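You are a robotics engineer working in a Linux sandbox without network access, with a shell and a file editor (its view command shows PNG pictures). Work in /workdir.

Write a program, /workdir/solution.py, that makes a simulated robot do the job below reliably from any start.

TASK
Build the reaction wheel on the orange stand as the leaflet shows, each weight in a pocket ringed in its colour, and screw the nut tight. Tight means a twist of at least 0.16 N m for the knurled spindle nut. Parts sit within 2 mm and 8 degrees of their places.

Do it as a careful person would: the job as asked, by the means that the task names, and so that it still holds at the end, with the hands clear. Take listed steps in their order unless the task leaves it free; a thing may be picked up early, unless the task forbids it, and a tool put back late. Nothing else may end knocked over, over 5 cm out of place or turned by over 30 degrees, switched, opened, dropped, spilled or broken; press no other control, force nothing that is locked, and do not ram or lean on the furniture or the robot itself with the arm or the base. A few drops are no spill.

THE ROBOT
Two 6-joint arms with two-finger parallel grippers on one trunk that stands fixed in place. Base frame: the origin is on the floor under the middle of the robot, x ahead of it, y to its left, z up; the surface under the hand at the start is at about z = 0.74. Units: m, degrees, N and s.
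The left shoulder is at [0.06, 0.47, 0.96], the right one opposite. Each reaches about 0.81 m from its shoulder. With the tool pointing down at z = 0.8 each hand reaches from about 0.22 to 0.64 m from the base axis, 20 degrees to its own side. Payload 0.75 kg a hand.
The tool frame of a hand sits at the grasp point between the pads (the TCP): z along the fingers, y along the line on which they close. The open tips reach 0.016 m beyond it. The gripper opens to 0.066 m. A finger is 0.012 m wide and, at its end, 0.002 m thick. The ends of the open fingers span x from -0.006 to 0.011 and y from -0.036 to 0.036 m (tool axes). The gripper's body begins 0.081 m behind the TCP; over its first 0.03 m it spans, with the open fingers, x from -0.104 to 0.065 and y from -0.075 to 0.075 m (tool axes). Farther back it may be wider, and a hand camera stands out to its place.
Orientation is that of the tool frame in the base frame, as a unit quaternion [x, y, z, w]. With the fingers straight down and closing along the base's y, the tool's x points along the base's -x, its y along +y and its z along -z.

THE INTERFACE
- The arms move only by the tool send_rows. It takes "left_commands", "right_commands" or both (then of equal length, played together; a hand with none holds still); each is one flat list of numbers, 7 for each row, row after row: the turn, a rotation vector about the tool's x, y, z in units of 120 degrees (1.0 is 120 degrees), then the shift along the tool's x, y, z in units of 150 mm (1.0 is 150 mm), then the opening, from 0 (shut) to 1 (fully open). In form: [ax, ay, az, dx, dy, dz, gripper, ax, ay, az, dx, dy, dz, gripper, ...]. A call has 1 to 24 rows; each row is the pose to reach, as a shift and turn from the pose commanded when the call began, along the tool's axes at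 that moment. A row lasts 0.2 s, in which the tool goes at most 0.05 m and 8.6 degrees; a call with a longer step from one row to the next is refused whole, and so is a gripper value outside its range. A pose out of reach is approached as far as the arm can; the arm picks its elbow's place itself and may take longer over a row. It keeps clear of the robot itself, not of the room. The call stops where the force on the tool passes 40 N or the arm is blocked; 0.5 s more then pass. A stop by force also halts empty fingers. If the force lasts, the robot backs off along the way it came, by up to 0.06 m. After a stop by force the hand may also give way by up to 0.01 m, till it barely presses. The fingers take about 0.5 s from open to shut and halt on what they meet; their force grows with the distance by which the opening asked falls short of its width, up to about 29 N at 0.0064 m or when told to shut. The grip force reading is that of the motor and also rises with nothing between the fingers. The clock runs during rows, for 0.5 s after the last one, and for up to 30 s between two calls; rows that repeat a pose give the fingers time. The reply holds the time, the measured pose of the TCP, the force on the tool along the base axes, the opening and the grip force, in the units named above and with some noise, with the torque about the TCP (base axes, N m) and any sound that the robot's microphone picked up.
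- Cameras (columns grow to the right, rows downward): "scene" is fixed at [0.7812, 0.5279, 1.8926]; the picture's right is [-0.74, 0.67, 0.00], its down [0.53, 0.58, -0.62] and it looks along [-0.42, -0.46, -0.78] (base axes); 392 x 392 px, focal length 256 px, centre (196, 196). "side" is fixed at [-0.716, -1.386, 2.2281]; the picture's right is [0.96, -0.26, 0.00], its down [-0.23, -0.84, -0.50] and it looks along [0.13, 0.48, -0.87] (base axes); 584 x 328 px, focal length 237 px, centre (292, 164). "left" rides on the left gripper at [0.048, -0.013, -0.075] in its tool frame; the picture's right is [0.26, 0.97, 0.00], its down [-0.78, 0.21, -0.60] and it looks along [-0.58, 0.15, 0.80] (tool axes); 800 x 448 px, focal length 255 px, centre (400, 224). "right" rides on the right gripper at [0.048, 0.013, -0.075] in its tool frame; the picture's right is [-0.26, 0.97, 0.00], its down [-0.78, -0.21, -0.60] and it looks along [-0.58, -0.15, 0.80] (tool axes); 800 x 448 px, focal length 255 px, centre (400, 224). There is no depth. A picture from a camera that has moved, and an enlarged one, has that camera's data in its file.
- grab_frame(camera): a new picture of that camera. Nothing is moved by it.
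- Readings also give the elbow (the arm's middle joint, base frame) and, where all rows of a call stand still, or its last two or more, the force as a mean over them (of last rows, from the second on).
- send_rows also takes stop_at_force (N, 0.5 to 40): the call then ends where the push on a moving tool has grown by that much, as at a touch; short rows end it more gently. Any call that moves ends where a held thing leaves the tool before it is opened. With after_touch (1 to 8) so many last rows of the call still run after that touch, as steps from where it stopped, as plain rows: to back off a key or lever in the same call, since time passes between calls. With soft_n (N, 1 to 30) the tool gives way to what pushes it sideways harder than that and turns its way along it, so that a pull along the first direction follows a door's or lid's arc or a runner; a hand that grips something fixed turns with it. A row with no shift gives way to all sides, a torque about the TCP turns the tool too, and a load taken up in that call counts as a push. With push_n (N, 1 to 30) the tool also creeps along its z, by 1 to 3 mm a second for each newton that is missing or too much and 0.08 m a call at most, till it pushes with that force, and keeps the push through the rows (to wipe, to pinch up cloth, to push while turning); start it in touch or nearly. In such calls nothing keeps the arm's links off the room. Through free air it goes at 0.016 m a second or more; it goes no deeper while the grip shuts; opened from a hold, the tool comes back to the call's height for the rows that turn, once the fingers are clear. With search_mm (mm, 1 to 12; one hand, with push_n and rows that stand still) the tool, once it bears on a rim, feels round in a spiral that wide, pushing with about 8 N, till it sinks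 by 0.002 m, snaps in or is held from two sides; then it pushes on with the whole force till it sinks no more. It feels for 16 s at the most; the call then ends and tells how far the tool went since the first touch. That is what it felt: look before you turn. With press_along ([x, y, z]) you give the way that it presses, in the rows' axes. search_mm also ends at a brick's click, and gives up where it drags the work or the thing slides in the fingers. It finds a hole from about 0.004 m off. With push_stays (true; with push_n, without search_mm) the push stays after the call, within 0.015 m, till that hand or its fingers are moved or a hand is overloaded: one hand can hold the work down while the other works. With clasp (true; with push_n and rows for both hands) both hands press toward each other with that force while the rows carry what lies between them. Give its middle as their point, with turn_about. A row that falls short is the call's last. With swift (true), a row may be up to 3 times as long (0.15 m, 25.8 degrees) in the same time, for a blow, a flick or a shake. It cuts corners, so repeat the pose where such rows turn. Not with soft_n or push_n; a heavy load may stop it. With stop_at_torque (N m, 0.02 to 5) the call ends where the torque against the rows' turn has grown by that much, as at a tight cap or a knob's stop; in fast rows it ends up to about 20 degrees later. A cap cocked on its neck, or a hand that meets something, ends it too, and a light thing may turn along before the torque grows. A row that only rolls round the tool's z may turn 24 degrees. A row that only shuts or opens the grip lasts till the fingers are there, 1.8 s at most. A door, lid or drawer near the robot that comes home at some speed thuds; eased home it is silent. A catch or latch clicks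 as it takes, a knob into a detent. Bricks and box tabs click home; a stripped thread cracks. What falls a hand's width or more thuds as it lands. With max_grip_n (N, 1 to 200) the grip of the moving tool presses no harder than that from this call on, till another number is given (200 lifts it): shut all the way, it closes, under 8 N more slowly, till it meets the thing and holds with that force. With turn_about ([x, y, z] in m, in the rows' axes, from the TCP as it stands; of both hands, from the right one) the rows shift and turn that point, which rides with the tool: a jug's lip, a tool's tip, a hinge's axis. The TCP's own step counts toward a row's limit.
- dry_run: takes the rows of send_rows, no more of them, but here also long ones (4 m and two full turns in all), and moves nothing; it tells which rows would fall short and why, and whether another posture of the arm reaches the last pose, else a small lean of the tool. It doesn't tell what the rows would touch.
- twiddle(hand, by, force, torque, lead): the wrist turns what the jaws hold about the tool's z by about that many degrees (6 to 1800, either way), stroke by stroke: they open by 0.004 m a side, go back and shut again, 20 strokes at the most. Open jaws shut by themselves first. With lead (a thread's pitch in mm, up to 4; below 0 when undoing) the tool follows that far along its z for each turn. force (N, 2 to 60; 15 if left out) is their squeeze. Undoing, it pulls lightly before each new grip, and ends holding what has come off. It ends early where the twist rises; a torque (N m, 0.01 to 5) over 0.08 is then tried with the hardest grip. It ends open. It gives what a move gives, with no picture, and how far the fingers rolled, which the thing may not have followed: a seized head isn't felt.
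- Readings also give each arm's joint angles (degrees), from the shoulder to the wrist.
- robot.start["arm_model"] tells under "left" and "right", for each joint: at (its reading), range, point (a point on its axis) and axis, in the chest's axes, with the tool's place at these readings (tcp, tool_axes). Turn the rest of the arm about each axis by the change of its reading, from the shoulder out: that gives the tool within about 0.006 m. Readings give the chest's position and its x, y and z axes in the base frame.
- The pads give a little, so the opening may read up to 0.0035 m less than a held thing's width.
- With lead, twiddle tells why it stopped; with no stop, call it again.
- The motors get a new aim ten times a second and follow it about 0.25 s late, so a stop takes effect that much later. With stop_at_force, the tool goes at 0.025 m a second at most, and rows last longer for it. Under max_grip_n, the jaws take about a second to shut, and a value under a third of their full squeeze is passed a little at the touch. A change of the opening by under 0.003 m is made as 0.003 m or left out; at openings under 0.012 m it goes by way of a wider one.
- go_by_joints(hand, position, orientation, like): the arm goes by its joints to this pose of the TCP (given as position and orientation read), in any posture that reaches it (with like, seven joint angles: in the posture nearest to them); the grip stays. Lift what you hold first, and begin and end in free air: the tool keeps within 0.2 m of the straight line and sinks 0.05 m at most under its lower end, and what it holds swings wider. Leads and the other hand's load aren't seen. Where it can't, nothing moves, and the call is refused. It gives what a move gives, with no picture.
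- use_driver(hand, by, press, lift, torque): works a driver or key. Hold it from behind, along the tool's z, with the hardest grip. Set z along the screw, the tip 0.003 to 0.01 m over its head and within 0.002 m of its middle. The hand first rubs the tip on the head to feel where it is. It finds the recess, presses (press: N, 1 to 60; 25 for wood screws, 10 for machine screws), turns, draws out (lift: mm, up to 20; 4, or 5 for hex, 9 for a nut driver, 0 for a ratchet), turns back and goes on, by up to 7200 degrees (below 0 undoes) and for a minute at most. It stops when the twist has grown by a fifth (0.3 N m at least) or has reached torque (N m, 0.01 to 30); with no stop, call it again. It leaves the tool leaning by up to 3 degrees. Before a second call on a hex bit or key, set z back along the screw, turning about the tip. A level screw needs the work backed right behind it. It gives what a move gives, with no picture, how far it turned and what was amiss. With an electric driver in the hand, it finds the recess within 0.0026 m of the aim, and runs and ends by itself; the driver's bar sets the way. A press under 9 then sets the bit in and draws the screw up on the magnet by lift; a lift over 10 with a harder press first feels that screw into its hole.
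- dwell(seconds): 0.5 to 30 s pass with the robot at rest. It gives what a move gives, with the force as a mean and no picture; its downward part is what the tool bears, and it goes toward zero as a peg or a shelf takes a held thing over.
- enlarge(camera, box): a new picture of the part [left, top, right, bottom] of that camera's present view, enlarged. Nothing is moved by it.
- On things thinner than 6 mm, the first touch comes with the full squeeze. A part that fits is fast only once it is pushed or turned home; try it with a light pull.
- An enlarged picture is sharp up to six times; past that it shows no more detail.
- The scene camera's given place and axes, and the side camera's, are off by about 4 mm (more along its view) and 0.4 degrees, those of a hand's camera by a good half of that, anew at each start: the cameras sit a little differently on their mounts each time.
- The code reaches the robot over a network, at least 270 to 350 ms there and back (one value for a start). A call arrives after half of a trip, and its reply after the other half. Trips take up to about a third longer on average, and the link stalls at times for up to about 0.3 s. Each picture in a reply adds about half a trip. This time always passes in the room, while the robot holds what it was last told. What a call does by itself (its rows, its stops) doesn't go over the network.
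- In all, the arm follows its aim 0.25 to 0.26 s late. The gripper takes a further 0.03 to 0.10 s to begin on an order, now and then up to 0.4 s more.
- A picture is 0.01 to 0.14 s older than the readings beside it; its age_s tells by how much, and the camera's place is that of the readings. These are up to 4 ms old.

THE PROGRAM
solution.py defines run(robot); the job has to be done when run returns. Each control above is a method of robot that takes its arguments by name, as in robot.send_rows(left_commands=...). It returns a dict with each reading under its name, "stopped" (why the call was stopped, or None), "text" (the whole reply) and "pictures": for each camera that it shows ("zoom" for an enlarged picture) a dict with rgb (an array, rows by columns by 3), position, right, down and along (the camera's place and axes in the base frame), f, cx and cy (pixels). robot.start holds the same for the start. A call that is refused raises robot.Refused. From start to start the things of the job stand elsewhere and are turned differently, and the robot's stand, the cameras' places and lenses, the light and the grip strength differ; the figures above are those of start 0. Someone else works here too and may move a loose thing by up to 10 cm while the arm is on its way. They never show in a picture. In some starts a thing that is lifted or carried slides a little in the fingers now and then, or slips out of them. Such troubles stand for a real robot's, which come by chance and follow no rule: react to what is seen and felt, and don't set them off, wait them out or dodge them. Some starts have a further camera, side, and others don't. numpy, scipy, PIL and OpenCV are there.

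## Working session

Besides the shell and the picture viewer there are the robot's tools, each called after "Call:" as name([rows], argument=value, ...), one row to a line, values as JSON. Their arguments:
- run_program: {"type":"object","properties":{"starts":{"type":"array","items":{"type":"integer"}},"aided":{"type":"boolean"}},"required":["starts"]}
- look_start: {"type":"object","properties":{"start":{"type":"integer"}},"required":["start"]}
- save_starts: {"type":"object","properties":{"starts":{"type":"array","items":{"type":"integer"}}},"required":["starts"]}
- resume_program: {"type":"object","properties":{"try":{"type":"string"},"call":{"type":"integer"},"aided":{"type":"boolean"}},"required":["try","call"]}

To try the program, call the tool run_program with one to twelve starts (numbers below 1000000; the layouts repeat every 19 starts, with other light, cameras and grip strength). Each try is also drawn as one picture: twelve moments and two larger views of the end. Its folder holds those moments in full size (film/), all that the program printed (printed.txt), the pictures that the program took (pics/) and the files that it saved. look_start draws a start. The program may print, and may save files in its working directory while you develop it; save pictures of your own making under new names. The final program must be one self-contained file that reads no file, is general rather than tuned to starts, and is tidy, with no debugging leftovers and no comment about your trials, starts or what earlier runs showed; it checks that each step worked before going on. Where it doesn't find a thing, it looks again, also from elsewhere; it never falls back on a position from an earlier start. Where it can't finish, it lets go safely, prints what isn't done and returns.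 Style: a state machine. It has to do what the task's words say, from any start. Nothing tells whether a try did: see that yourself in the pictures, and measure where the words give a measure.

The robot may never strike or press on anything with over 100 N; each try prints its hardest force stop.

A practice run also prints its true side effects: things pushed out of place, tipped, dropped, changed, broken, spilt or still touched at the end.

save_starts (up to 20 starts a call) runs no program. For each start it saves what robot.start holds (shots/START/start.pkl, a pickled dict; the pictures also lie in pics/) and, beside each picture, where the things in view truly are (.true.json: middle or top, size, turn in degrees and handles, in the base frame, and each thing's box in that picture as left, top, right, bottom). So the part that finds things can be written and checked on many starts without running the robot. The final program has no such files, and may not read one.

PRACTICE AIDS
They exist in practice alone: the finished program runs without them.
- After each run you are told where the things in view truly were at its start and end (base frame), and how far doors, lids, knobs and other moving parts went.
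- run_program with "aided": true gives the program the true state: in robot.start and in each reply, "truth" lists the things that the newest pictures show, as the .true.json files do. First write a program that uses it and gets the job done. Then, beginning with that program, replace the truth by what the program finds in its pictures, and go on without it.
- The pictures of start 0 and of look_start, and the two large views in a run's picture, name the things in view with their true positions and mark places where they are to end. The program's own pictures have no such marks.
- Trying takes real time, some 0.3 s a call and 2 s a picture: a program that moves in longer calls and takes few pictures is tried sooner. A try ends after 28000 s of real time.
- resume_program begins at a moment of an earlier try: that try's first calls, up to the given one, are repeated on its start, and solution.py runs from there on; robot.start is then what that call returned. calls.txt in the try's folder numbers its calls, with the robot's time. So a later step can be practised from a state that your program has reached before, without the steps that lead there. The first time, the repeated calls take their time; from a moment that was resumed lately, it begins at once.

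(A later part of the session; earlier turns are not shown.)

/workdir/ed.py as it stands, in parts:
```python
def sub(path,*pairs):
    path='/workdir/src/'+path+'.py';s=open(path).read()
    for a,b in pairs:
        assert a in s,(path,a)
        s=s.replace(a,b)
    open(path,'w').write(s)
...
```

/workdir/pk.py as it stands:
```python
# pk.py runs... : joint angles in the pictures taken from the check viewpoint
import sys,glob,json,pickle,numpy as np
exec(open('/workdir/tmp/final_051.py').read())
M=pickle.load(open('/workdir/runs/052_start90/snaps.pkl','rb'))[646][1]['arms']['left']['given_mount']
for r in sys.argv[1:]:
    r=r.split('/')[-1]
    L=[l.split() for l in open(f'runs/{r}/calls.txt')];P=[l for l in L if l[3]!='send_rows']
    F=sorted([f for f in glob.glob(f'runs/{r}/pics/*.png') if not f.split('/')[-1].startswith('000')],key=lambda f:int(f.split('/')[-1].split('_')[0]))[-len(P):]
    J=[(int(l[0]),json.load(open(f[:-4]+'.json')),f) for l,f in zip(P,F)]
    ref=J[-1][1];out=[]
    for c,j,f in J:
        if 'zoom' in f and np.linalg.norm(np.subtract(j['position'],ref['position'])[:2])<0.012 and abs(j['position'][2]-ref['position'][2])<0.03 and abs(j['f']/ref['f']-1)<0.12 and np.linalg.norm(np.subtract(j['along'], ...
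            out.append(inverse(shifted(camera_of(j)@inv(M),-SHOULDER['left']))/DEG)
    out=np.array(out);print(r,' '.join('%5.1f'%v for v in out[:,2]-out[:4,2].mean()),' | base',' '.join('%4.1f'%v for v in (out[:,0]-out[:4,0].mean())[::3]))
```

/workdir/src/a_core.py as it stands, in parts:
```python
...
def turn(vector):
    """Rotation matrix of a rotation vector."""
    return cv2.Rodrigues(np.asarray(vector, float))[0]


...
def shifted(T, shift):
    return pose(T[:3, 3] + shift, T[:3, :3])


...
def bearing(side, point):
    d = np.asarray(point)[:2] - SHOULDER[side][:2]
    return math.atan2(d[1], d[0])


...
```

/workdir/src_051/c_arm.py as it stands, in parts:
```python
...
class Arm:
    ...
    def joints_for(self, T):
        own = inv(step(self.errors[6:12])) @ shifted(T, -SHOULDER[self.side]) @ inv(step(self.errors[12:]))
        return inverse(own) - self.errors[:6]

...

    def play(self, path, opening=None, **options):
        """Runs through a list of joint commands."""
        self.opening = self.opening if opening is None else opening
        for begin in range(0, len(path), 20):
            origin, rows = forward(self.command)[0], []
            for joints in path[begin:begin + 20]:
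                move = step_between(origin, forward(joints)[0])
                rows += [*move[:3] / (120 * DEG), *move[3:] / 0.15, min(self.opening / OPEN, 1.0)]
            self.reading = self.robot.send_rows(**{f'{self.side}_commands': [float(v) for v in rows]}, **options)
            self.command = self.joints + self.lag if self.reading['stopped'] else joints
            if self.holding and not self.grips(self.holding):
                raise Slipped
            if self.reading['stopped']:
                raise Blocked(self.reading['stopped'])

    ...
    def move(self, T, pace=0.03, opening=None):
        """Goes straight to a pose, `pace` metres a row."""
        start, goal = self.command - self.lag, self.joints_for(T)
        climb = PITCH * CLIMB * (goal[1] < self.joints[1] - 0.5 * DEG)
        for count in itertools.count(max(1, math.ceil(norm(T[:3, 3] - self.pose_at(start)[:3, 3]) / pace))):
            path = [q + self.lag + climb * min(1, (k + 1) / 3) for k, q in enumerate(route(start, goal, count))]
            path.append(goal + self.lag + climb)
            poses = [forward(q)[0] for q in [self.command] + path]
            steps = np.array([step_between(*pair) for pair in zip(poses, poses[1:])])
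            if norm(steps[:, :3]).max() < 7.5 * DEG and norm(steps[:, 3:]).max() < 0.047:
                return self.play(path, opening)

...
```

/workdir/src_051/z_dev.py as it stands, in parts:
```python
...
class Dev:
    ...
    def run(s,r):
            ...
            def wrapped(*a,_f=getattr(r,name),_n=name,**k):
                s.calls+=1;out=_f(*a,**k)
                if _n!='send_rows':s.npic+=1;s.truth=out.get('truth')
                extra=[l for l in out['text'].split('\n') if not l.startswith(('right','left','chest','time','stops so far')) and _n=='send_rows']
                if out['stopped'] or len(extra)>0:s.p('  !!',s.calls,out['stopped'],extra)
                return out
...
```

Call:
resume_program(try="051_start80", call=758, aided=true)

```text
start 80: the program ran to its end; ended at 1036 s after 1 calls; force stops 0; side effects: rw nut is still touched; picture: runs/057_start80/film.png
truly, at the start (base frame, m): spacer ring middle [0.334, 0.138, 0.745], turned -73.0 degrees; pocketed reaction wheel middle [0.536, 0.373, 0.751], turned -54.0 degrees; brass rim weight middle [0.402, -0.024, 0.75], turned -83.0 degrees; steel rim weight middle [0.507, -0.058, 0.75], turned -58.0 degrees; aluminium rim weight middle [0.496, -0.149, 0.75], turned -83.0 degrees; steel rim weight middle [0.394, 0.011, 0.75], turned -59.0 degrees; brass rim weight middle [0.366, -0.048, 0.75], turned -80.0 degrees; steel rim weight middle [0.553, -0.189, 0.75], turned -98.0 degrees; aluminium rim weight middle [0.583, 0.103, 0.75], turned -105.0 degrees; steel rim weight middle [0.455, -0.036, 0.75], turned -67.0 degrees; clamp disc middle [0.577, -0.059, 0.746], turned -85.0 degrees; knurled spindle nut middle [0.559, 0.26, 0.747], turned -112.0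 degrees
truly, at the end (base frame, m): pocketed reaction wheel middle [0.492, 0.11, 0.805], turned -88.0 degrees; brass rim weight middle [0.491, 0.146, 0.807], turned -59.0 degrees; steel rim weight middle [0.465, 0.135, 0.807], turned -41.0 degrees; steel rim weight middle [0.517, 0.137, 0.807], turned -49.0 degrees; aluminium rim weight middle [0.455, 0.109, 0.807], turned -76.0 degrees; steel rim weight middle [0.467, 0.083, 0.807], turned -59.0 degrees; clamp disc middle [0.492, 0.11, 0.823], turned -47.0 degrees; knurled spindle nut middle [0.493, 0.11, 0.846], turned -149.0 degrees; leaflet middle [0.733, 0.21, 0.873], turned -89.0 degrees
['time: 1034.9', 'left_position: [0.4926, 0.1096, 0.8591]', 'left_orientation: [0.323, 0.946, -0.009, 0.002]', 'left_ft_force: [-0.8, 1.0, 0.3]', 'left_wrist_torque: [0.03, 0.11, 0.03]', 'left_finger_gap: 0.0281', 'left_grip_force: 33.0', 'left_joint angles: [39.5, 49.1, 0.0, 51.0, 0.9, 79.4, 1.6]', 'left_elbow: [0.2651, 0.3011, 1.1111]', "left joints allow a turn about the tool's z of: [170.0, -170.0]"]
[('clamp disc', [0.492, 0.11, 0.823], 0, [0.817, 0.83]), ('knurled spindle nut', [0.493, 0.11, 0.846], 1, [0.838, 0.854])]
```

Call:
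resume_program(try="051_start80", call=759, aided=true)

```text
start 80: the program ran to its end; ended at 1037 s after 1 calls; force stops 1, the hardest at 40 N; side effects: rw nut is still touched; picture: runs/058_start80/film.png
truly, at the start (base frame, m): spacer ring middle [0.334, 0.138, 0.745], turned -73.0 degrees; pocketed reaction wheel middle [0.536, 0.373, 0.751], turned -54.0 degrees; brass rim weight middle [0.402, -0.024, 0.75], turned -83.0 degrees; steel rim weight middle [0.507, -0.058, 0.75], turned -58.0 degrees; aluminium rim weight middle [0.496, -0.149, 0.75], turned -83.0 degrees; steel rim weight middle [0.394, 0.011, 0.75], turned -59.0 degrees; brass rim weight middle [0.366, -0.048, 0.75], turned -80.0 degrees; steel rim weight middle [0.553, -0.189, 0.75], turned -98.0 degrees; aluminium rim weight middle [0.583, 0.103, 0.75], turned -105.0 degrees; steel rim weight middle [0.455, -0.036, 0.75], turned -67.0 degrees; clamp disc middle [0.577, -0.059, 0.746], turned -85.0 degrees; knurled spindle nut middle [0.559, 0.26, 0.747], turned -112.0 degrees
truly, at the end (base frame, m): pocketed reaction wheel middle [0.492, 0.11, 0.805], turned -88.0 degrees; brass rim weight middle [0.491, 0.146, 0.807], turned -59.0 degrees; steel rim weight middle [0.519, 0.084, 0.807], turned -28.0 degrees; steel rim weight middle [0.465, 0.135, 0.807], turned -41.0 degrees; steel rim weight middle [0.517, 0.137, 0.807], turned -49.0 degrees; aluminium rim weight middle [0.455, 0.109, 0.807], turned -76.0 degrees; steel rim weight middle [0.467, 0.083, 0.807], turned -59.0 degrees; clamp disc middle [0.492, 0.11, 0.823], turned -47.0 degrees; knurled spindle nut middle [0.492, 0.11, 0.842], turned -144.0 degrees; leaflet middle [0.733, 0.21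, 0.873], turned -89.0 degrees
['time: 1036.5', 'left_position: [0.4925, 0.1092, 0.8557]', 'left_orientation: [0.324, 0.946, -0.009, 0.002]', 'left_ft_force: [1.2, -0.6, -2.4]', 'left_wrist_torque: [0.11, 0.05, 0.04]', 'left_finger_gap: 0.0279', 'left_grip_force: 32.5', 'left_joint angles: [39.5, 49.4, 0.0, 51.1, 0.9, 79.1, 1.5]', 'left_elbow: [0.2661, 0.3001, 1.1101]', "left joints allow a turn about the tool's z of: [170.0, -170.0]", 'stops so far: 1, the hardest at 40 N', 'stopped in row 1 (left hand): the force on the tool passed its limit at 40 N (the readings are from after the stop); the commanded pose is now the measured one']
[('clamp disc', [0.492, 0.11, 0.823], 0, [0.817, 0.83]), ('knurled spindle nut', [0.492, 0.11, 0.842], 0, [0.835, 0.85])]
```

```bash
cd /workdir && python3 - <<'E'
from ed import *
sub('c_arm',
("""            self.command = self.joints + self.lag if self.reading['stopped'] else joints
""","""            fell_short = self.reading['stopped'] or 'out of reach' in self.reading['text']
            self.command = self.joints + self.lag if fell_short else joints
"""),
("""    def play(self, path, opening=None, **options):""",
'''    def within_reach(self, T):
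        """Pose T, drawn toward the shoulder if the elbow would be stretched there."""
        inward = turn(Z * bearing(self.side, T[:3, 3])) @ -X
        poses = (shifted(T, distance * inward) for distance in np.arange(0, 0.1, 2 * MM))
        return next((each for each in poses if self.joints_for(each)[2] > 24 * DEG), T)

    def play(self, path, opening=None, **options):'''),
("start, goal = self.command - self.lag, self.joints_for(T)","start, goal = self.command - self.lag, self.joints_for(self.within_reach(T))"))
sub('z_dev',("l.startswith(('right','left','chest','time','stops so far'))","l.startswith(('right_','left_','right joints allow','left joints allow','chest','time','stops so far'))"))
E
X=x14 python3 build.py dev "job.setbacks>20"; cat src/x14.py
```

```text
2034 lines

# sabotage: let a carried part fall now and then
_play=Arm.play;_sab=dict(left=None,count=0,rng=None,was=None)
def play(self,path,opening=None,**options):
    S=_sab
    if S['rng'] is None:S['rng']=np.random.default_rng(int(abs(self.robot.start['left_position'][0]*1e4+self.robot.start['right_position'][1]*1e5))+SEED)
    if self.holding is None:S['was']=None
    elif S['was'] is None:
        S['was']=1;S['left']=int(S['rng'].integers(3,26)) if S['count']<4 and S['rng'].random()<(PW if is_weight(self.holding) else PO) else None
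    if self.holding and S['left'] is not None and len(path)>1:
        if len(path)>S['left']:
            k=S['left'];S['left']=None;S['count']+=1;kind=self.holding
            if k:_play(self,path[:k],opening,**options)
            self.holding=None;_play(self,path[k:k+3],kind.width+0.005);self.holding=kind
            dev.p('  !! SABOTAGE',kind.name,apply(dev.world(),self.pose[:3,3])/MM);self.opening=0.0
            return _play(self,[self.command]*4)
        S['left']-=len(path)
    return _play(self,path,opening,**options)
Arm.play=play;SEED=1;PW=0.3;PO=0.35
```

Call:
run_program(starts=[109,92,93,94,95,96,97,98], aided=true)

```text
start 109: the program ran to its end; ended at 1400 s after 971 calls; force stops 0; side effects: none; picture: runs/059_start109/film.png
truly, at the start (base frame, m): spacer ring middle [0.375, 0.116, 0.745], turned -67.0 degrees; pocketed reaction wheel middle [0.498, 0.334, 0.751], turned -21.0 degrees; brass rim weight middle [0.396, -0.073, 0.75], turned -118.0 degrees; steel rim weight middle [0.423, -0.007, 0.75], turned -61.0 degrees; aluminium rim weight middle [0.371, -0.141, 0.75], turned -103.0 degrees; steel rim weight middle [0.536, -0.107, 0.75], turned -111.0 degrees; brass rim weight middle [0.418, -0.109, 0.75], turned -72.0 degrees; steel rim weight middle [0.405, -0.164, 0.75], turned -65.0 degrees; aluminium rim weight middle [0.605, 0.093, 0.75], turned -83.0 degrees; steel rim weight middle [0.465, -0.061, 0.75], turned -79.0 degrees; clamp disc middle [0.609, -0.031, 0.746], turned -94.0 degrees; knurled spindle nut middle [0.589, 0.196, 0.747], turned -101.0 degrees
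truly, at the end (base frame, m): pocketed reaction wheel middle [0.492, 0.109, 0.805], turned -86.0 degrees; brass rim weight middle [0.49, 0.146, 0.807], turned -90.0 degrees; steel rim weight middle [0.464, 0.133, 0.807], turned -41.0 degrees; aluminium rim weight middle [0.455, 0.107, 0.807], turned -70.0 degrees; steel rim weight middle [0.52, 0.085, 0.807], turned -72.0 degrees; brass rim weight middle [0.495, 0.072, 0.807], turned -52.0 degrees; steel rim weight middle [0.468, 0.081, 0.807], turned -29.0 degrees; aluminium rim weight middle [0.529, 0.112, 0.807], turned -113.0 degrees; steel rim weight middle [0.516, 0.137, 0.807], turned 4.0 degrees; clamp disc middle [0.492, 0.11, 0.823], turned -78.0 degrees; knurled spindle nut middle [0.492, 0.11, 0.838], turned 73.0 degrees
Setback: a part slipped out of the fingers.
Setback: the wheel is not in its place.
Setback: a part slipped out of the fingers.
Setback: the wheel is not in its place.
Setback: a part slipped out of the fingers.
Setback: a part slipped out of the fingers.
Setback: the steel weight could not be taken.
Setback: the nut has turned in the fingers.
The wheel is built and the nut is tight.
real 1065 s, cpu 155 s, 971 calls, 191 pictures

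start 92: the program ran to its end; ended at 1320 s after 973 calls; force stops 0; side effects: none; picture: runs/059_start92/film.png
truly, at the start (base frame, m): spacer ring middle [0.517, 0.274, 0.745], turned -60.0 degrees; pocketed reaction wheel middle [0.41, 0.351, 0.751], turned -78.0 degrees; brass rim weight middle [0.411, 0.001, 0.75], turned -67.0 degrees; steel rim weight middle [0.444, 0.002, 0.75], turned -118.0 degrees; aluminium rim weight middle [0.323, -0.046, 0.75], turned -61.0 degrees; steel rim weight middle [0.453, -0.105, 0.75], turned -115.0 degrees; brass rim weight middle [0.35, 0.021, 0.75], turned -92.0 degrees; steel rim weight middle [0.488, -0.105, 0.75], turned -79.0 degrees; aluminium rim weight middle [0.432, -0.033, 0.75], turned -124.0 degrees; steel rim weight middle [0.47, -0.064, 0.75], turned -63.0 degrees; clamp disc middle [0.589, -0.076, 0.746], turned -85.0 degrees; knurled spindle nut middle [0.578, 0.24, 0.747], turned -91.0 degrees
truly, at the end (base frame, m): pocketed reaction wheel middle [0.492, 0.109, 0.805], turned -88.0 degrees; brass rim weight middle [0.494, 0.072, 0.807], turned -58.0 degrees; steel rim weight middle [0.465, 0.134, 0.807], turned -128.0 degrees; aluminium rim weight middle [0.455, 0.108, 0.807], turned -41.0 degrees; steel rim weight middle [0.517, 0.136, 0.807], turned -79.0 degrees; brass rim weight middle [0.49, 0.146, 0.807], turned -26.0 degrees; steel rim weight middle [0.52, 0.084, 0.807], turned -48.0 degrees; aluminium rim weight middle [0.529, 0.111, 0.807], turned 28.0 degrees; steel rim weight middle [0.467, 0.082, 0.807], turned -47.0 degrees; clamp disc middle [0.491, 0.11, 0.823], turned -36.0 degrees; knurled spindle nut middle [0.492, 0.11, 0.838], turned 62.0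 degrees
Setback: the spacer could not be taken.
Setback: a part slipped out of the fingers.
Setback: a part slipped out of the fingers.
Setback: a part slipped out of the fingers.
Setback: the brass weight is not in its place.
Setback: a part slipped out of the fingers.
Setback: the red weight is not in its place.
Setback: a part slipped out of the fingers.
The wheel is built and the nut is tight.
real 965 s, cpu 66 s, 973 calls, 184 pictures

start 93: the program ran to its end; ended at 1482 s after 1020 calls; force stops 0; side effects: none; picture: runs/059_start93/film.png
truly, at the start (base frame, m): spacer ring middle [0.449, 0.235, 0.745], turned -63.0 degrees; pocketed reaction wheel middle [0.524, 0.349, 0.751], turned -90.0 degrees; steel rim weight middle [0.45, 0.003, 0.75], turned -74.0 degrees; aluminium rim weight middle [0.563, -0.132, 0.75], turned -122.0 degrees; steel rim weight middle [0.592, -0.044, 0.75], turned -64.0 degrees; brass rim weight middle [0.434, -0.108, 0.75], turned -68.0 degrees; steel rim weight middle [0.499, -0.065, 0.75], turned -109.0 degrees; aluminium rim weight middle [0.46, -0.042, 0.75], turned -125.0 degrees; steel rim weight middle [0.384, 0.075, 0.75], turned -121.0 degrees; clamp disc middle [0.615, 0.027, 0.746], turned -88.0 degrees; knurled spindle nut middle [0.614, 0.229, 0.747], turned -63.0 degrees
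truly, at the end (base frame, m): pocketed reaction wheel middle [0.492, 0.11, 0.805], turned -92.0 degrees; brass rim weight middle [0.49, 0.073, 0.807], turned -55.0 degrees; steel rim weight middle [0.465, 0.085, 0.807], turned -147.0 degrees; aluminium rim weight middle [0.529, 0.108, 0.807], turned -79.0 degrees; steel rim weight middle [0.52, 0.135, 0.807], turned -29.0 degrees; brass rim weight middle [0.493, 0.147, 0.807], turned -37.0 degrees; steel rim weight middle [0.516, 0.083, 0.807], turned -171.0 degrees; aluminium rim weight middle [0.455, 0.111, 0.807], turned -139.0 degrees; steel rim weight middle [0.467, 0.137, 0.807], turned -109.0 degrees; clamp disc middle [0.492, 0.11, 0.823], turned -106.0 degrees; knurled spindle nut middle [0.492, 0.11, 0.838], turned 103.0 degrees
Setback: a part slipped out of the fingers.
Setback: a part slipped out of the fingers.
Setback: a part slipped out of the fingers.
Setback: the steel weight is not in its place.
Setback: a part slipped out of the fingers.
Setback: a part slipped out of the fingers.
The wheel is built and the nut is tight.
real 1060 s, cpu 81 s, 1020 calls, 195 pictures

start 94: the program ran to its end; ended at 1449 s after 1032 calls; force stops 0; side effects: none; picture: runs/059_start94/film.png
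truly, at the start (base frame, m): spacer ring middle [0.445, 0.214, 0.745], turned -80.0 degrees; pocketed reaction wheel middle [0.499, 0.374, 0.751], turned -56.0 degrees; brass rim weight middle [0.394, 0.076, 0.75], turned -82.0 degrees; steel rim weight middle [0.368, 0.03, 0.75], turned -126.0 degrees; aluminium rim weight middle [0.335, -0.13, 0.75], turned -105.0 degrees; steel rim weight middle [0.516, -0.098, 0.75], turned -66.0 degrees; brass rim weight middle [0.498, -0.062, 0.75], turned -62.0 degrees; steel rim weight middle [0.385, -0.14, 0.75], turned -82.0 degrees; aluminium rim weight middle [0.476, 0.012, 0.75], turned -127.0 degrees; steel rim weight middle [0.322, 0.075, 0.75], turned -99.0 degrees; clamp disc middle [0.642, -0.064, 0.746], turned -127.0 degrees; knurled spindle nut middle [0.523, 0.26, 0.747], turned -53.0 degrees
truly, at the end (base frame, m): pocketed reaction wheel middle [0.492, 0.11, 0.805], turned -90.0 degrees; brass rim weight middle [0.492, 0.147, 0.807], turned -69.0 degrees; steel rim weight middle [0.466, 0.084, 0.807], turned -114.0 degrees; aluminium rim weight middle [0.455, 0.11, 0.807], turned 80.0 degrees; steel rim weight middle [0.518, 0.083, 0.807], turned -34.0 degrees; brass rim weight middle [0.492, 0.073, 0.807], turned -35.0 degrees; steel rim weight middle [0.519, 0.135, 0.807], turned -92.0 degrees; aluminium rim weight middle [0.529, 0.109, 0.807], turned -8.0 degrees; steel rim weight middle [0.466, 0.136, 0.807], turned -83.0 degrees; clamp disc middle [0.492, 0.11, 0.823], turned -44.0 degrees; knurled spindle nut middle [0.492, 0.11, 0.838], turned 161.0 degrees; leaflet middle [0.736, 0.259, 0.873], turned -81.0 degrees
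Setback: a part slipped out of the fingers.
Setback: a part slipped out of the fingers.
Setback: a part slipped out of the fingers.
Setback: the red weight is not in its place.
Setback: a part slipped out of the fingers.
Setback: the nut could not be taken.
The wheel is built and the nut is tight.
real 1082 s, cpu 80 s, 1032 calls, 190 pictures

start 95: the program ran to its end; ended at 1451 s after 1022 calls; force stops 0; side effects: none; picture: runs/059_start95/film.png
truly, at the start (base frame, m): spacer ring middle [0.4, 0.206, 0.745], turned -93.0 degrees; pocketed reaction wheel middle [0.555, 0.369, 0.751], turned -61.0 degrees; brass rim weight middle [0.371, -0.063, 0.75], turned -87.0 degrees; steel rim weight middle [0.369, 0.055, 0.75], turned -113.0 degrees; aluminium rim weight middle [0.327, -0.113, 0.75], turned -63.0 degrees; steel rim weight middle [0.552, -0.109, 0.75], turned -74.0 degrees; brass rim weight middle [0.382, -0.005, 0.75], turned -55.0 degrees; steel rim weight middle [0.397, -0.145, 0.75], turned -106.0 degrees; aluminium rim weight middle [0.573, 0.045, 0.75], turned -112.0 degrees; steel rim weight middle [0.497, -0.061, 0.75], turned -85.0 degrees; clamp disc middle [0.589, -0.025, 0.746], turned -84.0 degrees; knurled spindle nut middle [0.513, 0.229, 0.747], turned -57.0 degrees; leaflet middle [0.773, 0.233, 0.873], turned -95.0 degrees
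truly, at the end (base frame, m): pocketed reaction wheel middle [0.492, 0.11, 0.805], turned -91.0 degrees; brass rim weight middle [0.492, 0.147, 0.807], turned -60.0 degrees; steel rim weight middle [0.466, 0.136, 0.807], turned -96.0 degrees; aluminium rim weight middle [0.455, 0.111, 0.807], turned 75.0 degrees; steel rim weight middle [0.466, 0.084, 0.807], turned -45.0 degrees; brass rim weight middle [0.491, 0.073, 0.807], turned -41.0 degrees; steel rim weight middle [0.518, 0.135, 0.807], turned -61.0 degrees; aluminium rim weight middle [0.529, 0.109, 0.807], turned -81.0 degrees; steel rim weight middle [0.518, 0.083, 0.807], turned -57.0 degrees; clamp disc middle [0.492, 0.11, 0.823], turned -28.0 degrees; knurled spindle nut middle [0.492, 0.11, 0.838], turned 117.0 degrees
Setback: a part slipped out of the fingers.
Setback: the spacer is not in its place.
Setback: a part slipped out of the fingers.
Setback: a part slipped out of the fingers.
Setback: a part slipped out of the fingers.
Setback: a part slipped out of the fingers.
Setback: the red weight is not in its place.
The wheel is built and the nut is tight.
real 1020 s, cpu 76 s, 1022 calls, 195 pictures

start 96: the program ran to its end; ended at 1416 s after 1041 calls; force stops 0; side effects: none; picture: runs/059_start96/film.png
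truly, at the start (base frame, m): pocketed reaction wheel middle [0.574, 0.336, 0.751], turned -57.0 degrees; brass rim weight middle [0.493, -0.05, 0.75], turned -103.0 degrees; steel rim weight middle [0.355, 0.009, 0.75], turned -57.0 degrees; aluminium rim weight middle [0.33, -0.046, 0.75], turned -62.0 degrees; steel rim weight middle [0.433, -0.11, 0.75], turned -55.0 degrees; brass rim weight middle [0.394, -0.056, 0.75], turned -105.0 degrees; steel rim weight middle [0.398, -0.096, 0.75], turned -88.0 degrees; steel rim weight middle [0.322, -0.001, 0.75], turned -90.0 degrees; clamp disc middle [0.602, -0.067, 0.746], turned -54.0 degrees; leaflet middle [0.775, 0.193, 0.873], turned -89.0 degrees
truly, at the end (base frame, m): pocketed reaction wheel middle [0.492, 0.11, 0.805], turned -88.0 degrees; brass rim weight middle [0.493, 0.073, 0.807], turned -81.0 degrees; steel rim weight middle [0.467, 0.083, 0.807], turned -48.0 degrees; aluminium rim weight middle [0.455, 0.109, 0.807], turned -45.0 degrees; steel rim weight middle [0.517, 0.137, 0.807], turned -24.0 degrees; brass rim weight middle [0.491, 0.147, 0.807], turned -84.0 degrees; steel rim weight middle [0.519, 0.085, 0.807], turned 87.0 degrees; aluminium rim weight middle [0.528, 0.111, 0.807], turned -28.0 degrees; steel rim weight middle [0.465, 0.135, 0.807], turned -75.0 degrees; clamp disc middle [0.492, 0.11, 0.823], turned -15.0 degrees; knurled spindle nut middle [0.492, 0.11, 0.838], turned 101.0 degrees
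Setback: the wheel could not be taken.
Setback: a part slipped out of the fingers.
Setback: the steel weight is not in its place.
Setback: the steel weight sits oddly in the fingers.
Setback: a part slipped out of the fingers.
Setback: a part slipped out of the fingers.
Setback: a part slipped out of the fingers.
The wheel is built and the nut is tight.
real 1046 s, cpu 67 s, 1041 calls, 184 pictures

start 97: the program ran to its end; ended at 1342 s after 966 calls; force stops 0; side effects: none; picture: runs/059_start97/film.png
truly, at the start (base frame, m): spacer ring middle [0.385, 0.199, 0.745], turned -86.0 degrees; pocketed reaction wheel middle [0.565, 0.341, 0.751], turned -38.0 degrees; brass rim weight middle [0.399, 0.042, 0.75], turned -60.0 degrees; steel rim weight middle [0.54, 0.008, 0.75], turned -87.0 degrees; aluminium rim weight middle [0.338, -0.079, 0.75], turned -116.0 degrees; steel rim weight middle [0.503, -0.071, 0.75], turned -117.0 degrees; brass rim weight middle [0.371, -0.099, 0.75], turned -103.0 degrees; steel rim weight middle [0.388, -0.134, 0.75], turned -122.0 degrees; aluminium rim weight middle [0.576, -0.003, 0.75], turned -116.0 degrees; steel rim weight middle [0.577, 0.037, 0.75], turned -61.0 degrees; clamp disc middle [0.587, -0.112, 0.746], turned -101.0 degrees; knurled spindle nut middle [0.6, 0.153, 0.747], turned -94.0 degrees
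truly, at the end (base frame, m): pocketed reaction wheel middle [0.492, 0.11, 0.805], turned 88.0 degrees; brass rim weight middle [0.493, 0.147, 0.807], turned -45.0 degrees; steel rim weight middle [0.517, 0.083, 0.807], turned -64.0 degrees; aluminium rim weight middle [0.455, 0.111, 0.807], turned -99.0 degrees; steel rim weight middle [0.467, 0.137, 0.807], turned -89.0 degrees; brass rim weight middle [0.491, 0.073, 0.807], turned -86.0 degrees; steel rim weight middle [0.465, 0.084, 0.807], turned -94.0 degrees; aluminium rim weight middle [0.529, 0.109, 0.807], turned -90.0 degrees; steel rim weight middle [0.519, 0.135, 0.807], turned -32.0 degrees; clamp disc middle [0.492, 0.109, 0.823], turned -61.0 degrees; knurled spindle nut middle [0.492, 0.11, 0.838], turned 129.0 degrees
Setback: a part slipped out of the fingers.
Setback: a part slipped out of the fingers.
Setback: the wheel is not in its place.
Setback: a part slipped out of the fingers.
Setback: a part slipped out of the fingers.
The wheel is built and the nut is tight.
real 1017 s, cpu 85 s, 966 calls, 186 pictures

start 98: the program ran to its end; ended at 1234 s after 890 calls; force stops 0; side effects: none; picture: runs/059_start98/film.png
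truly, at the start (base frame, m): spacer ring middle [0.4, 0.159, 0.745], turned -94.0 degrees; pocketed reaction wheel middle [0.557, 0.341, 0.751], turned -68.0 degrees; brass rim weight middle [0.602, -0.006, 0.75], turned -104.0 degrees; steel rim weight middle [0.343, 0.092, 0.75], turned -115.0 degrees; aluminium rim weight middle [0.378, -0.114, 0.75], turned -53.0 degrees; steel rim weight middle [0.558, 0.016, 0.75], turned -75.0 degrees; brass rim weight middle [0.319, -0.05, 0.75], turned -66.0 degrees; steel rim weight middle [0.415, -0.125, 0.75], turned -105.0 degrees; aluminium rim weight middle [0.452, -0.032, 0.75], turned -62.0 degrees; steel rim weight middle [0.376, 0.018, 0.75], turned -110.0 degrees; clamp disc middle [0.621, -0.092, 0.746], turned -84.0 degrees; knurled spindle nut middle [0.607, 0.19, 0.747], turned -87.0 degrees; leaflet middle [0.759, 0.187, 0.873], turned -92.0 degrees
truly, at the end (base frame, m): pocketed reaction wheel middle [0.492, 0.11, 0.805], turned -92.0 degrees; brass rim weight middle [0.491, 0.073, 0.807], turned -75.0 degrees; steel rim weight middle [0.465, 0.085, 0.807], turned -107.0 degrees; aluminium rim weight middle [0.529, 0.109, 0.807], turned -29.0 degrees; steel rim weight middle [0.52, 0.135, 0.807], turned -41.0 degrees; brass rim weight middle [0.493, 0.147, 0.807], turned -39.0 degrees; steel rim weight middle [0.517, 0.083, 0.807], turned -78.0 degrees; aluminium rim weight middle [0.455, 0.111, 0.807], turned 60.0 degrees; steel rim weight middle [0.467, 0.137, 0.807], turned -96.0 degrees; clamp disc middle [0.492, 0.11, 0.823], turned -38.0 degrees; knurled spindle nut middle [0.492, 0.11, 0.838], turned 107.0 degrees
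Setback: the spacer could not be taken.
Setback: a part slipped out of the fingers.
Setback: a part slipped out of the fingers.
Setback: the red weight is not in its place.
Setback: a part slipped out of the fingers.
Setback: a part slipped out of the fingers.
The wheel is built and the nut is tight.
real 938 s, cpu 65 s, 890 calls, 179 pictures
```

```bash
cd /workdir && grep -H '!!' runs/059*/log.txt | grep -v "SABOTAGE\|thud'\]$" | cut -c1-260; python3 pk.py runs/059_start*; for f in runs/059*/log.txt; do grep " roll " $f | tail -3 | awk '{printf "%s ", $9}'; grep "check nut" $f | tail -1; done
```

```text
runs/059_start109/log.txt:  !! 684 None ['left hand out of reach, approached as far as the arm can: row 3 (row 3: joint 2 at its end (1 is at the shoulder); short by 0.006 m and 0.0 degrees)']
runs/059_start109/log.txt:  !! 690 None ['left hand out of reach, approached as far as the arm can: row 1 (row 1: joint 2 at its end (1 is at the shoulder); short by 0.005 m and 1.0 degrees)']
runs/059_start109/log.txt:  !! 693 None ['left hand out of reach, approached as far as the arm can: row 1 (row 1: joint 2 at its end (1 is at the shoulder); short by 0.006 m and 1.0 degrees)']
runs/059_start109/log.txt:  !! 694 None ['left hand out of reach, approached as far as the arm can: row 1 (row 1: joint 2 at its end (1 is at the shoulder); short by 0.006 m and 0.0 degrees)']
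runs/059_start109/log.txt:  !! 695 None ['left hand out of reach, approached as far as the arm can: row 1 (row 1: joint 2 at its end (1 is at the shoulder); short by 0.009 m and 0.0 degrees)']
runs/059_start109/log.txt:  !! 696 None ['left hand out of reach, approached as far as the arm can: row 1 (row 1: joint 2 at its end (1 is at the shoulder); short by 0.01 m and 0.0 degrees)']
runs/059_start109/log.txt:  !! 697 None ['left hand out of reach, approached as far as the arm can: row 1 (row 1: joint 2 at its end (1 is at the shoulder); short by 0.011 m and 0.0 degrees)']
runs/059_start109/log.txt:  !! 698 None ['left hand out of reach, approached as far as the arm can: row 1 (row 1: joint 2 at its end (1 is at the shoulder); short by 0.015 m and 0.0 degrees)']
runs/059_start109/log.txt:  !! 699 None ['left hand out of reach, approached as far as the arm can: row 1 (row 1: joint 2 at its end (1 is at the shoulder); short by 0.019 m and 0.0 degrees)']
runs/059_start109/log.txt:  !! 700 None ['left hand out of reach, approached as far as the arm can: row 1 (row 1: joint 2 at its end (1 is at the shoulder); short by 0.02 m and 0.0 degrees)']
runs/059_start109/log.txt:  !! 701 None ['left hand out of reach, approached as far as the arm can: row 1 (row 1: joint 2 at its end (1 is at the shoulder); short by 0.017 m and 1.0 degrees)']
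runs/059_start109/log.txt:  !! 702 None ['left hand out of reach, approached as far as the arm can: row 1 (row 1: joint 2 at its end (1 is at the shoulder); short by 0.014 m and 0.0 degrees)']
runs/059_start109/log.txt:  !! 703 None ['left hand out of reach, approached as far as the arm can: row 1 (row 1: joint 2 at its end (1 is at the shoulder); short by 0.013 m and 0.0 degrees)']
runs/059_start109/log.txt:  !! 704 None ['left hand out of reach, approached as far as the arm can: row 1 (row 1: joint 2 at its end (1 is at the shoulder); short by 0.013 m and 0.0 degrees)']
runs/059_start109/log.txt:  !! 705 None ['left hand out of reach, approached as far as the arm can: row 1 (row 1: joint 2 at its end (1 is at the shoulder); short by 0.013 m and 0.0 degrees)']
runs/059_start109/log.txt:  !! 706 None ['left hand out of reach, approached as far as the arm can: row 1 (row 1: joint 2 at its end (1 is at the shoulder); short by 0.013 m and 0.0 degrees)']
runs/059_start109/log.txt:  !! 707 None ['left hand out of reach, approached as far as the arm can: row 1 (row 1: joint 2 at its end (1 is at the shoulder); short by 0.012 m and 0.0 degrees)']
runs/059_start109/log.txt:  !! 708 None ['left hand out of reach, approached as far as the arm can: row 1 (row 1: joint 2 at its end (1 is at the shoulder); short by 0.011 m and 0.0 degrees)']
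runs/059_start109/log.txt:  !! 709 None ['left hand out of reach, approached as far as the arm can: row 1 (row 1: joint 2 at its end (1 is at the shoulder); short by 0.01 m and 1.0 degrees)']
runs/059_start109/log.txt:  !! 710 None ['left hand out of reach, approached as far as the arm can: row 1 (row 1: joint 2 at its end (1 is at the shoulder); short by 0.01 m and 1.0 degrees)']
runs/059_start109/log.txt:  !! 711 None ['left hand out of reach, approached as far as the arm can: row 1 (row 1: joint 2 at its end (1 is at the shoulder); short by 0.01 m and 1.0 degrees)']
runs/059_start109/log.txt:  !! 712 None ['left hand out of reach, approached as far as the arm can: row 1 (row 1: joint 2 at its end (1 is at the shoulder); short by 0.01 m and 1.0 degrees)']
runs/059_start109/log.txt:  !! 713 None ['left hand out of reach, approached as far as the arm can: row 1 (row 1: joint 2 at its end (1 is at the shoulder); short by 0.009 m and 1.0 degrees)']
runs/059_start109/log.txt:  !! 714 None ['left hand out of reach, approached as far as the arm can: row 1 (row 1: joint 2 at its end (1 is at the shoulder); short by 0.01 m and 1.0 degrees)']
runs/059_start109/log.txt:  !! 715 None ['left hand out of reach, approached as far as the arm can: row 1 (row 1: joint 2 at its end (1 is at the shoulder); short by 0.01 m and 1.0 degrees)']
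runs/059_start109/log.txt:  !! 716 None ['left hand out of reach, approached as far as the arm can: row 1 (row 1: joint 2 at its end (1 is at the shoulder); short by 0.009 m and 1.0 degrees)']
runs/059_start109/log.txt:  !! 717 None ['left hand out of reach, approached as far as the arm can: row 1 (row 1: joint 2 at its end (1 is at the shoulder); short by 0.009 m and 1.0 degrees)']
runs/059_start109/log.txt:  !! 718 None ['left hand out of reach, approached as far as the arm can: row 1 (row 1: joint 2 at its end (1 is at the shoulder); short by 0.01 m and 1.0 degrees)']
runs/059_start109/log.txt:  !! 719 None ['left hand out of reach, approached as far as the arm can: row 1 (row 1: joint 2 at its end (1 is at the shoulder); short by 0.009 m and 1.0 degrees)']
runs/059_start109/log.txt:  !! 720 None ['left hand out of reach, approached as far as the arm can: row 1 (row 1: joint 2 at its end (1 is at the shoulder); short by 0.009 m and 1.0 degrees)']
runs/059_start109/log.txt:  !! 721 None ['left hand out of reach, approached as far as the arm can: row 1 (row 1: joint 2 at its end (1 is at the shoulder); short by 0.009 m and 1.0 degrees)']
runs/059_start109/log.txt:  !! 722 None ['left hand out of reach, approached as far as the arm can: row 1 (row 1: joint 2 at its end (1 is at the shoulder); short by 0.01 m and 1.0 degrees)']
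runs/059_start109/log.txt:  !! 723 None ['left hand out of reach, approached as far as the arm can: row 1 (row 1: joint 2 at its end (1 is at the shoulder); short by 0.01 m and 1.0 degrees)']
runs/059_start109/log.txt:  !! 724 None ['left hand out of reach, approached as far as the arm can: row 1 (row 1: joint 2 at its end (1 is at the shoulder); short by 0.009 m and 1.0 degrees)']
runs/059_start109/log.txt:  !! 725 None ['left hand out of reach, approached as far as the arm can: row 1 (row 1: joint 2 at its end (1 is at the shoulder); short by 0.015 m and 2.0 degrees)']
runs/059_start109/log.txt:  !! 726 None ['left hand out of reach, approached as far as the arm can: row 1 (row 1: joint 2 at its end (1 is at the shoulder); short by 0.013 m and 1.0 degrees)']
runs/059_start109/log.txt:  !! 727 None ['left hand out of reach, approached as far as the arm can: row 1 (row 1: joint 2 at its end (1 is at the shoulder); short by 0.011 m and 1.0 degrees)']
runs/059_start109/log.txt:  !! 728 None ['left hand out of reach, approached as far as the arm can: row 1 (row 1: joint 2 at its end (1 is at the shoulder); short by 0.012 m and 1.0 degrees)']
runs/059_start109/log.txt:  !! 729 None ['left hand out of reach, approached as far as the arm can: row 1 (row 1: joint 2 at its end (1 is at the shoulder); short by 0.012 m and 1.0 degrees)']
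runs/059_start92/log.txt:  !! 552 stopped in row 4 (right hand): the held thing left the tool; the commanded pose is now the measured one ['stopped in row 4 (right hand): the held thing left the tool; the commanded pose is now the measured one']
runs/059_start93/log.txt:  !! 368 stopped in row 5 (right hand): the held thing left the tool; the commanded pose is now the measured one ['stopped in row 5 (right hand): the held thing left the tool; the commanded pose is now the measured one']
runs/059_start95/log.txt:  !! 88 stopped in row 4 (left hand): the held thing left the tool; the commanded pose is now the measured one ['stopped in row 4 (left hand): the held thing left the tool; the commanded pose is now the measured one']
runs/059_start96/log.txt:  !! 433 stopped in row 1 (right hand): the held thing left the tool; the commanded pose is now the measured one ['stopped in row 1 (right hand): the held thing left the tool; the commanded pose is now the measured one']
059_start109  -0.4   0.3  -0.1   0.2   0.8   1.5   0.9   0.2   0.6   0.8   0.1   2.5   1.4   1.1  | base -0.0  0.2 -0.0  0.0 -0.1
059_start92  -0.1  -0.9   0.9   0.1  -0.1  -0.2   0.5  -0.3   0.3  -0.7  -0.2  -0.8  -0.9  -0.9  | base  0.0 -0.1  0.0  0.1 -0.0
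059_start93  -0.8  -0.2   1.1  -0.1  -0.3   1.7   0.4   0.3   0.6   0.4   0.3  -0.6   0.0  | base -0.0 -0.1 -0.1  0.1 -0.1
059_start94  -0.4  -0.5   0.4   0.5  -0.4   0.1   0.1  -0.1   0.2  -0.2   0.0  -0.8  -1.0  | base -0.1 -0.0  0.0 -0.0 -0.1
059_start95  -0.2   1.1  -0.9  -0.0   1.1   0.1   1.2   0.8   0.8   1.4  -0.1   1.2   0.2   0.1  | base -0.1 -0.1 -0.0 -0.2  0.0
059_start96  -1.2  -0.5   0.3   1.4   1.4   0.4   0.8  -0.5   0.8   1.1  -0.1  -0.7  -0.1  | base -0.0  0.1 -0.1  0.1 -0.0
059_start97   0.0   0.1  -0.5   0.4   0.9   0.1   0.4   0.4   0.5   0.2   0.4  -0.5  -0.7  | base  0.0 -0.1  0.1  0.0 -0.2
059_start98  -0.4  -0.0   0.7  -0.3   0.8   0.9   1.0   0.4   0.2   0.2   1.4   0.2   0.3  | base -0.1  0.0  0.0 -0.1 -0.1
0.26] 0.27] 0.31]   #146 check nut q 0.96 seen 1.00 off [-0.4  0.3  0.9] [-0.1 -0.2 -0. ]
0.25] 0.27] 0.32]   #144 check nut q 0.91 seen 1.00 off [-0.2  0.4  1. ] [ 0.1  0.2 -0. ]
0.26] 0.28] 0.29]   #146 check nut q 0.93 seen 1.00 off [-0.6  0.6  1. ] [ 0.1 -0.3 -0. ]
0.23] 0.29] 0.29]   #146 check nut q 0.95 seen 1.00 off [-0.2 -0.1  1. ] [-0.  -0.2 -0. ]
0.24] 0.27] 0.31]   #144 check nut q 0.96 seen 1.00 off [-0.3  0.3  1. ] [ 0.2  0.2 -0. ]
0.26] 0.27] 0.32]   #136 check nut q 0.96 seen 1.00 off [-0.8  0.6  1.1] [-0.4  0.  -0. ]
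0.25] 0.27] 0.25]   #144 check nut q 0.97 seen 1.00 off [-0.3  0.2  0.8] [-0.2  0.2 -0. ]
0.3] 0.25] 0.24]   #137 check nut q 0.95 seen 1.00 off [-0.2  0.4  0.9] [-0.2  0.1 -0. ]
```

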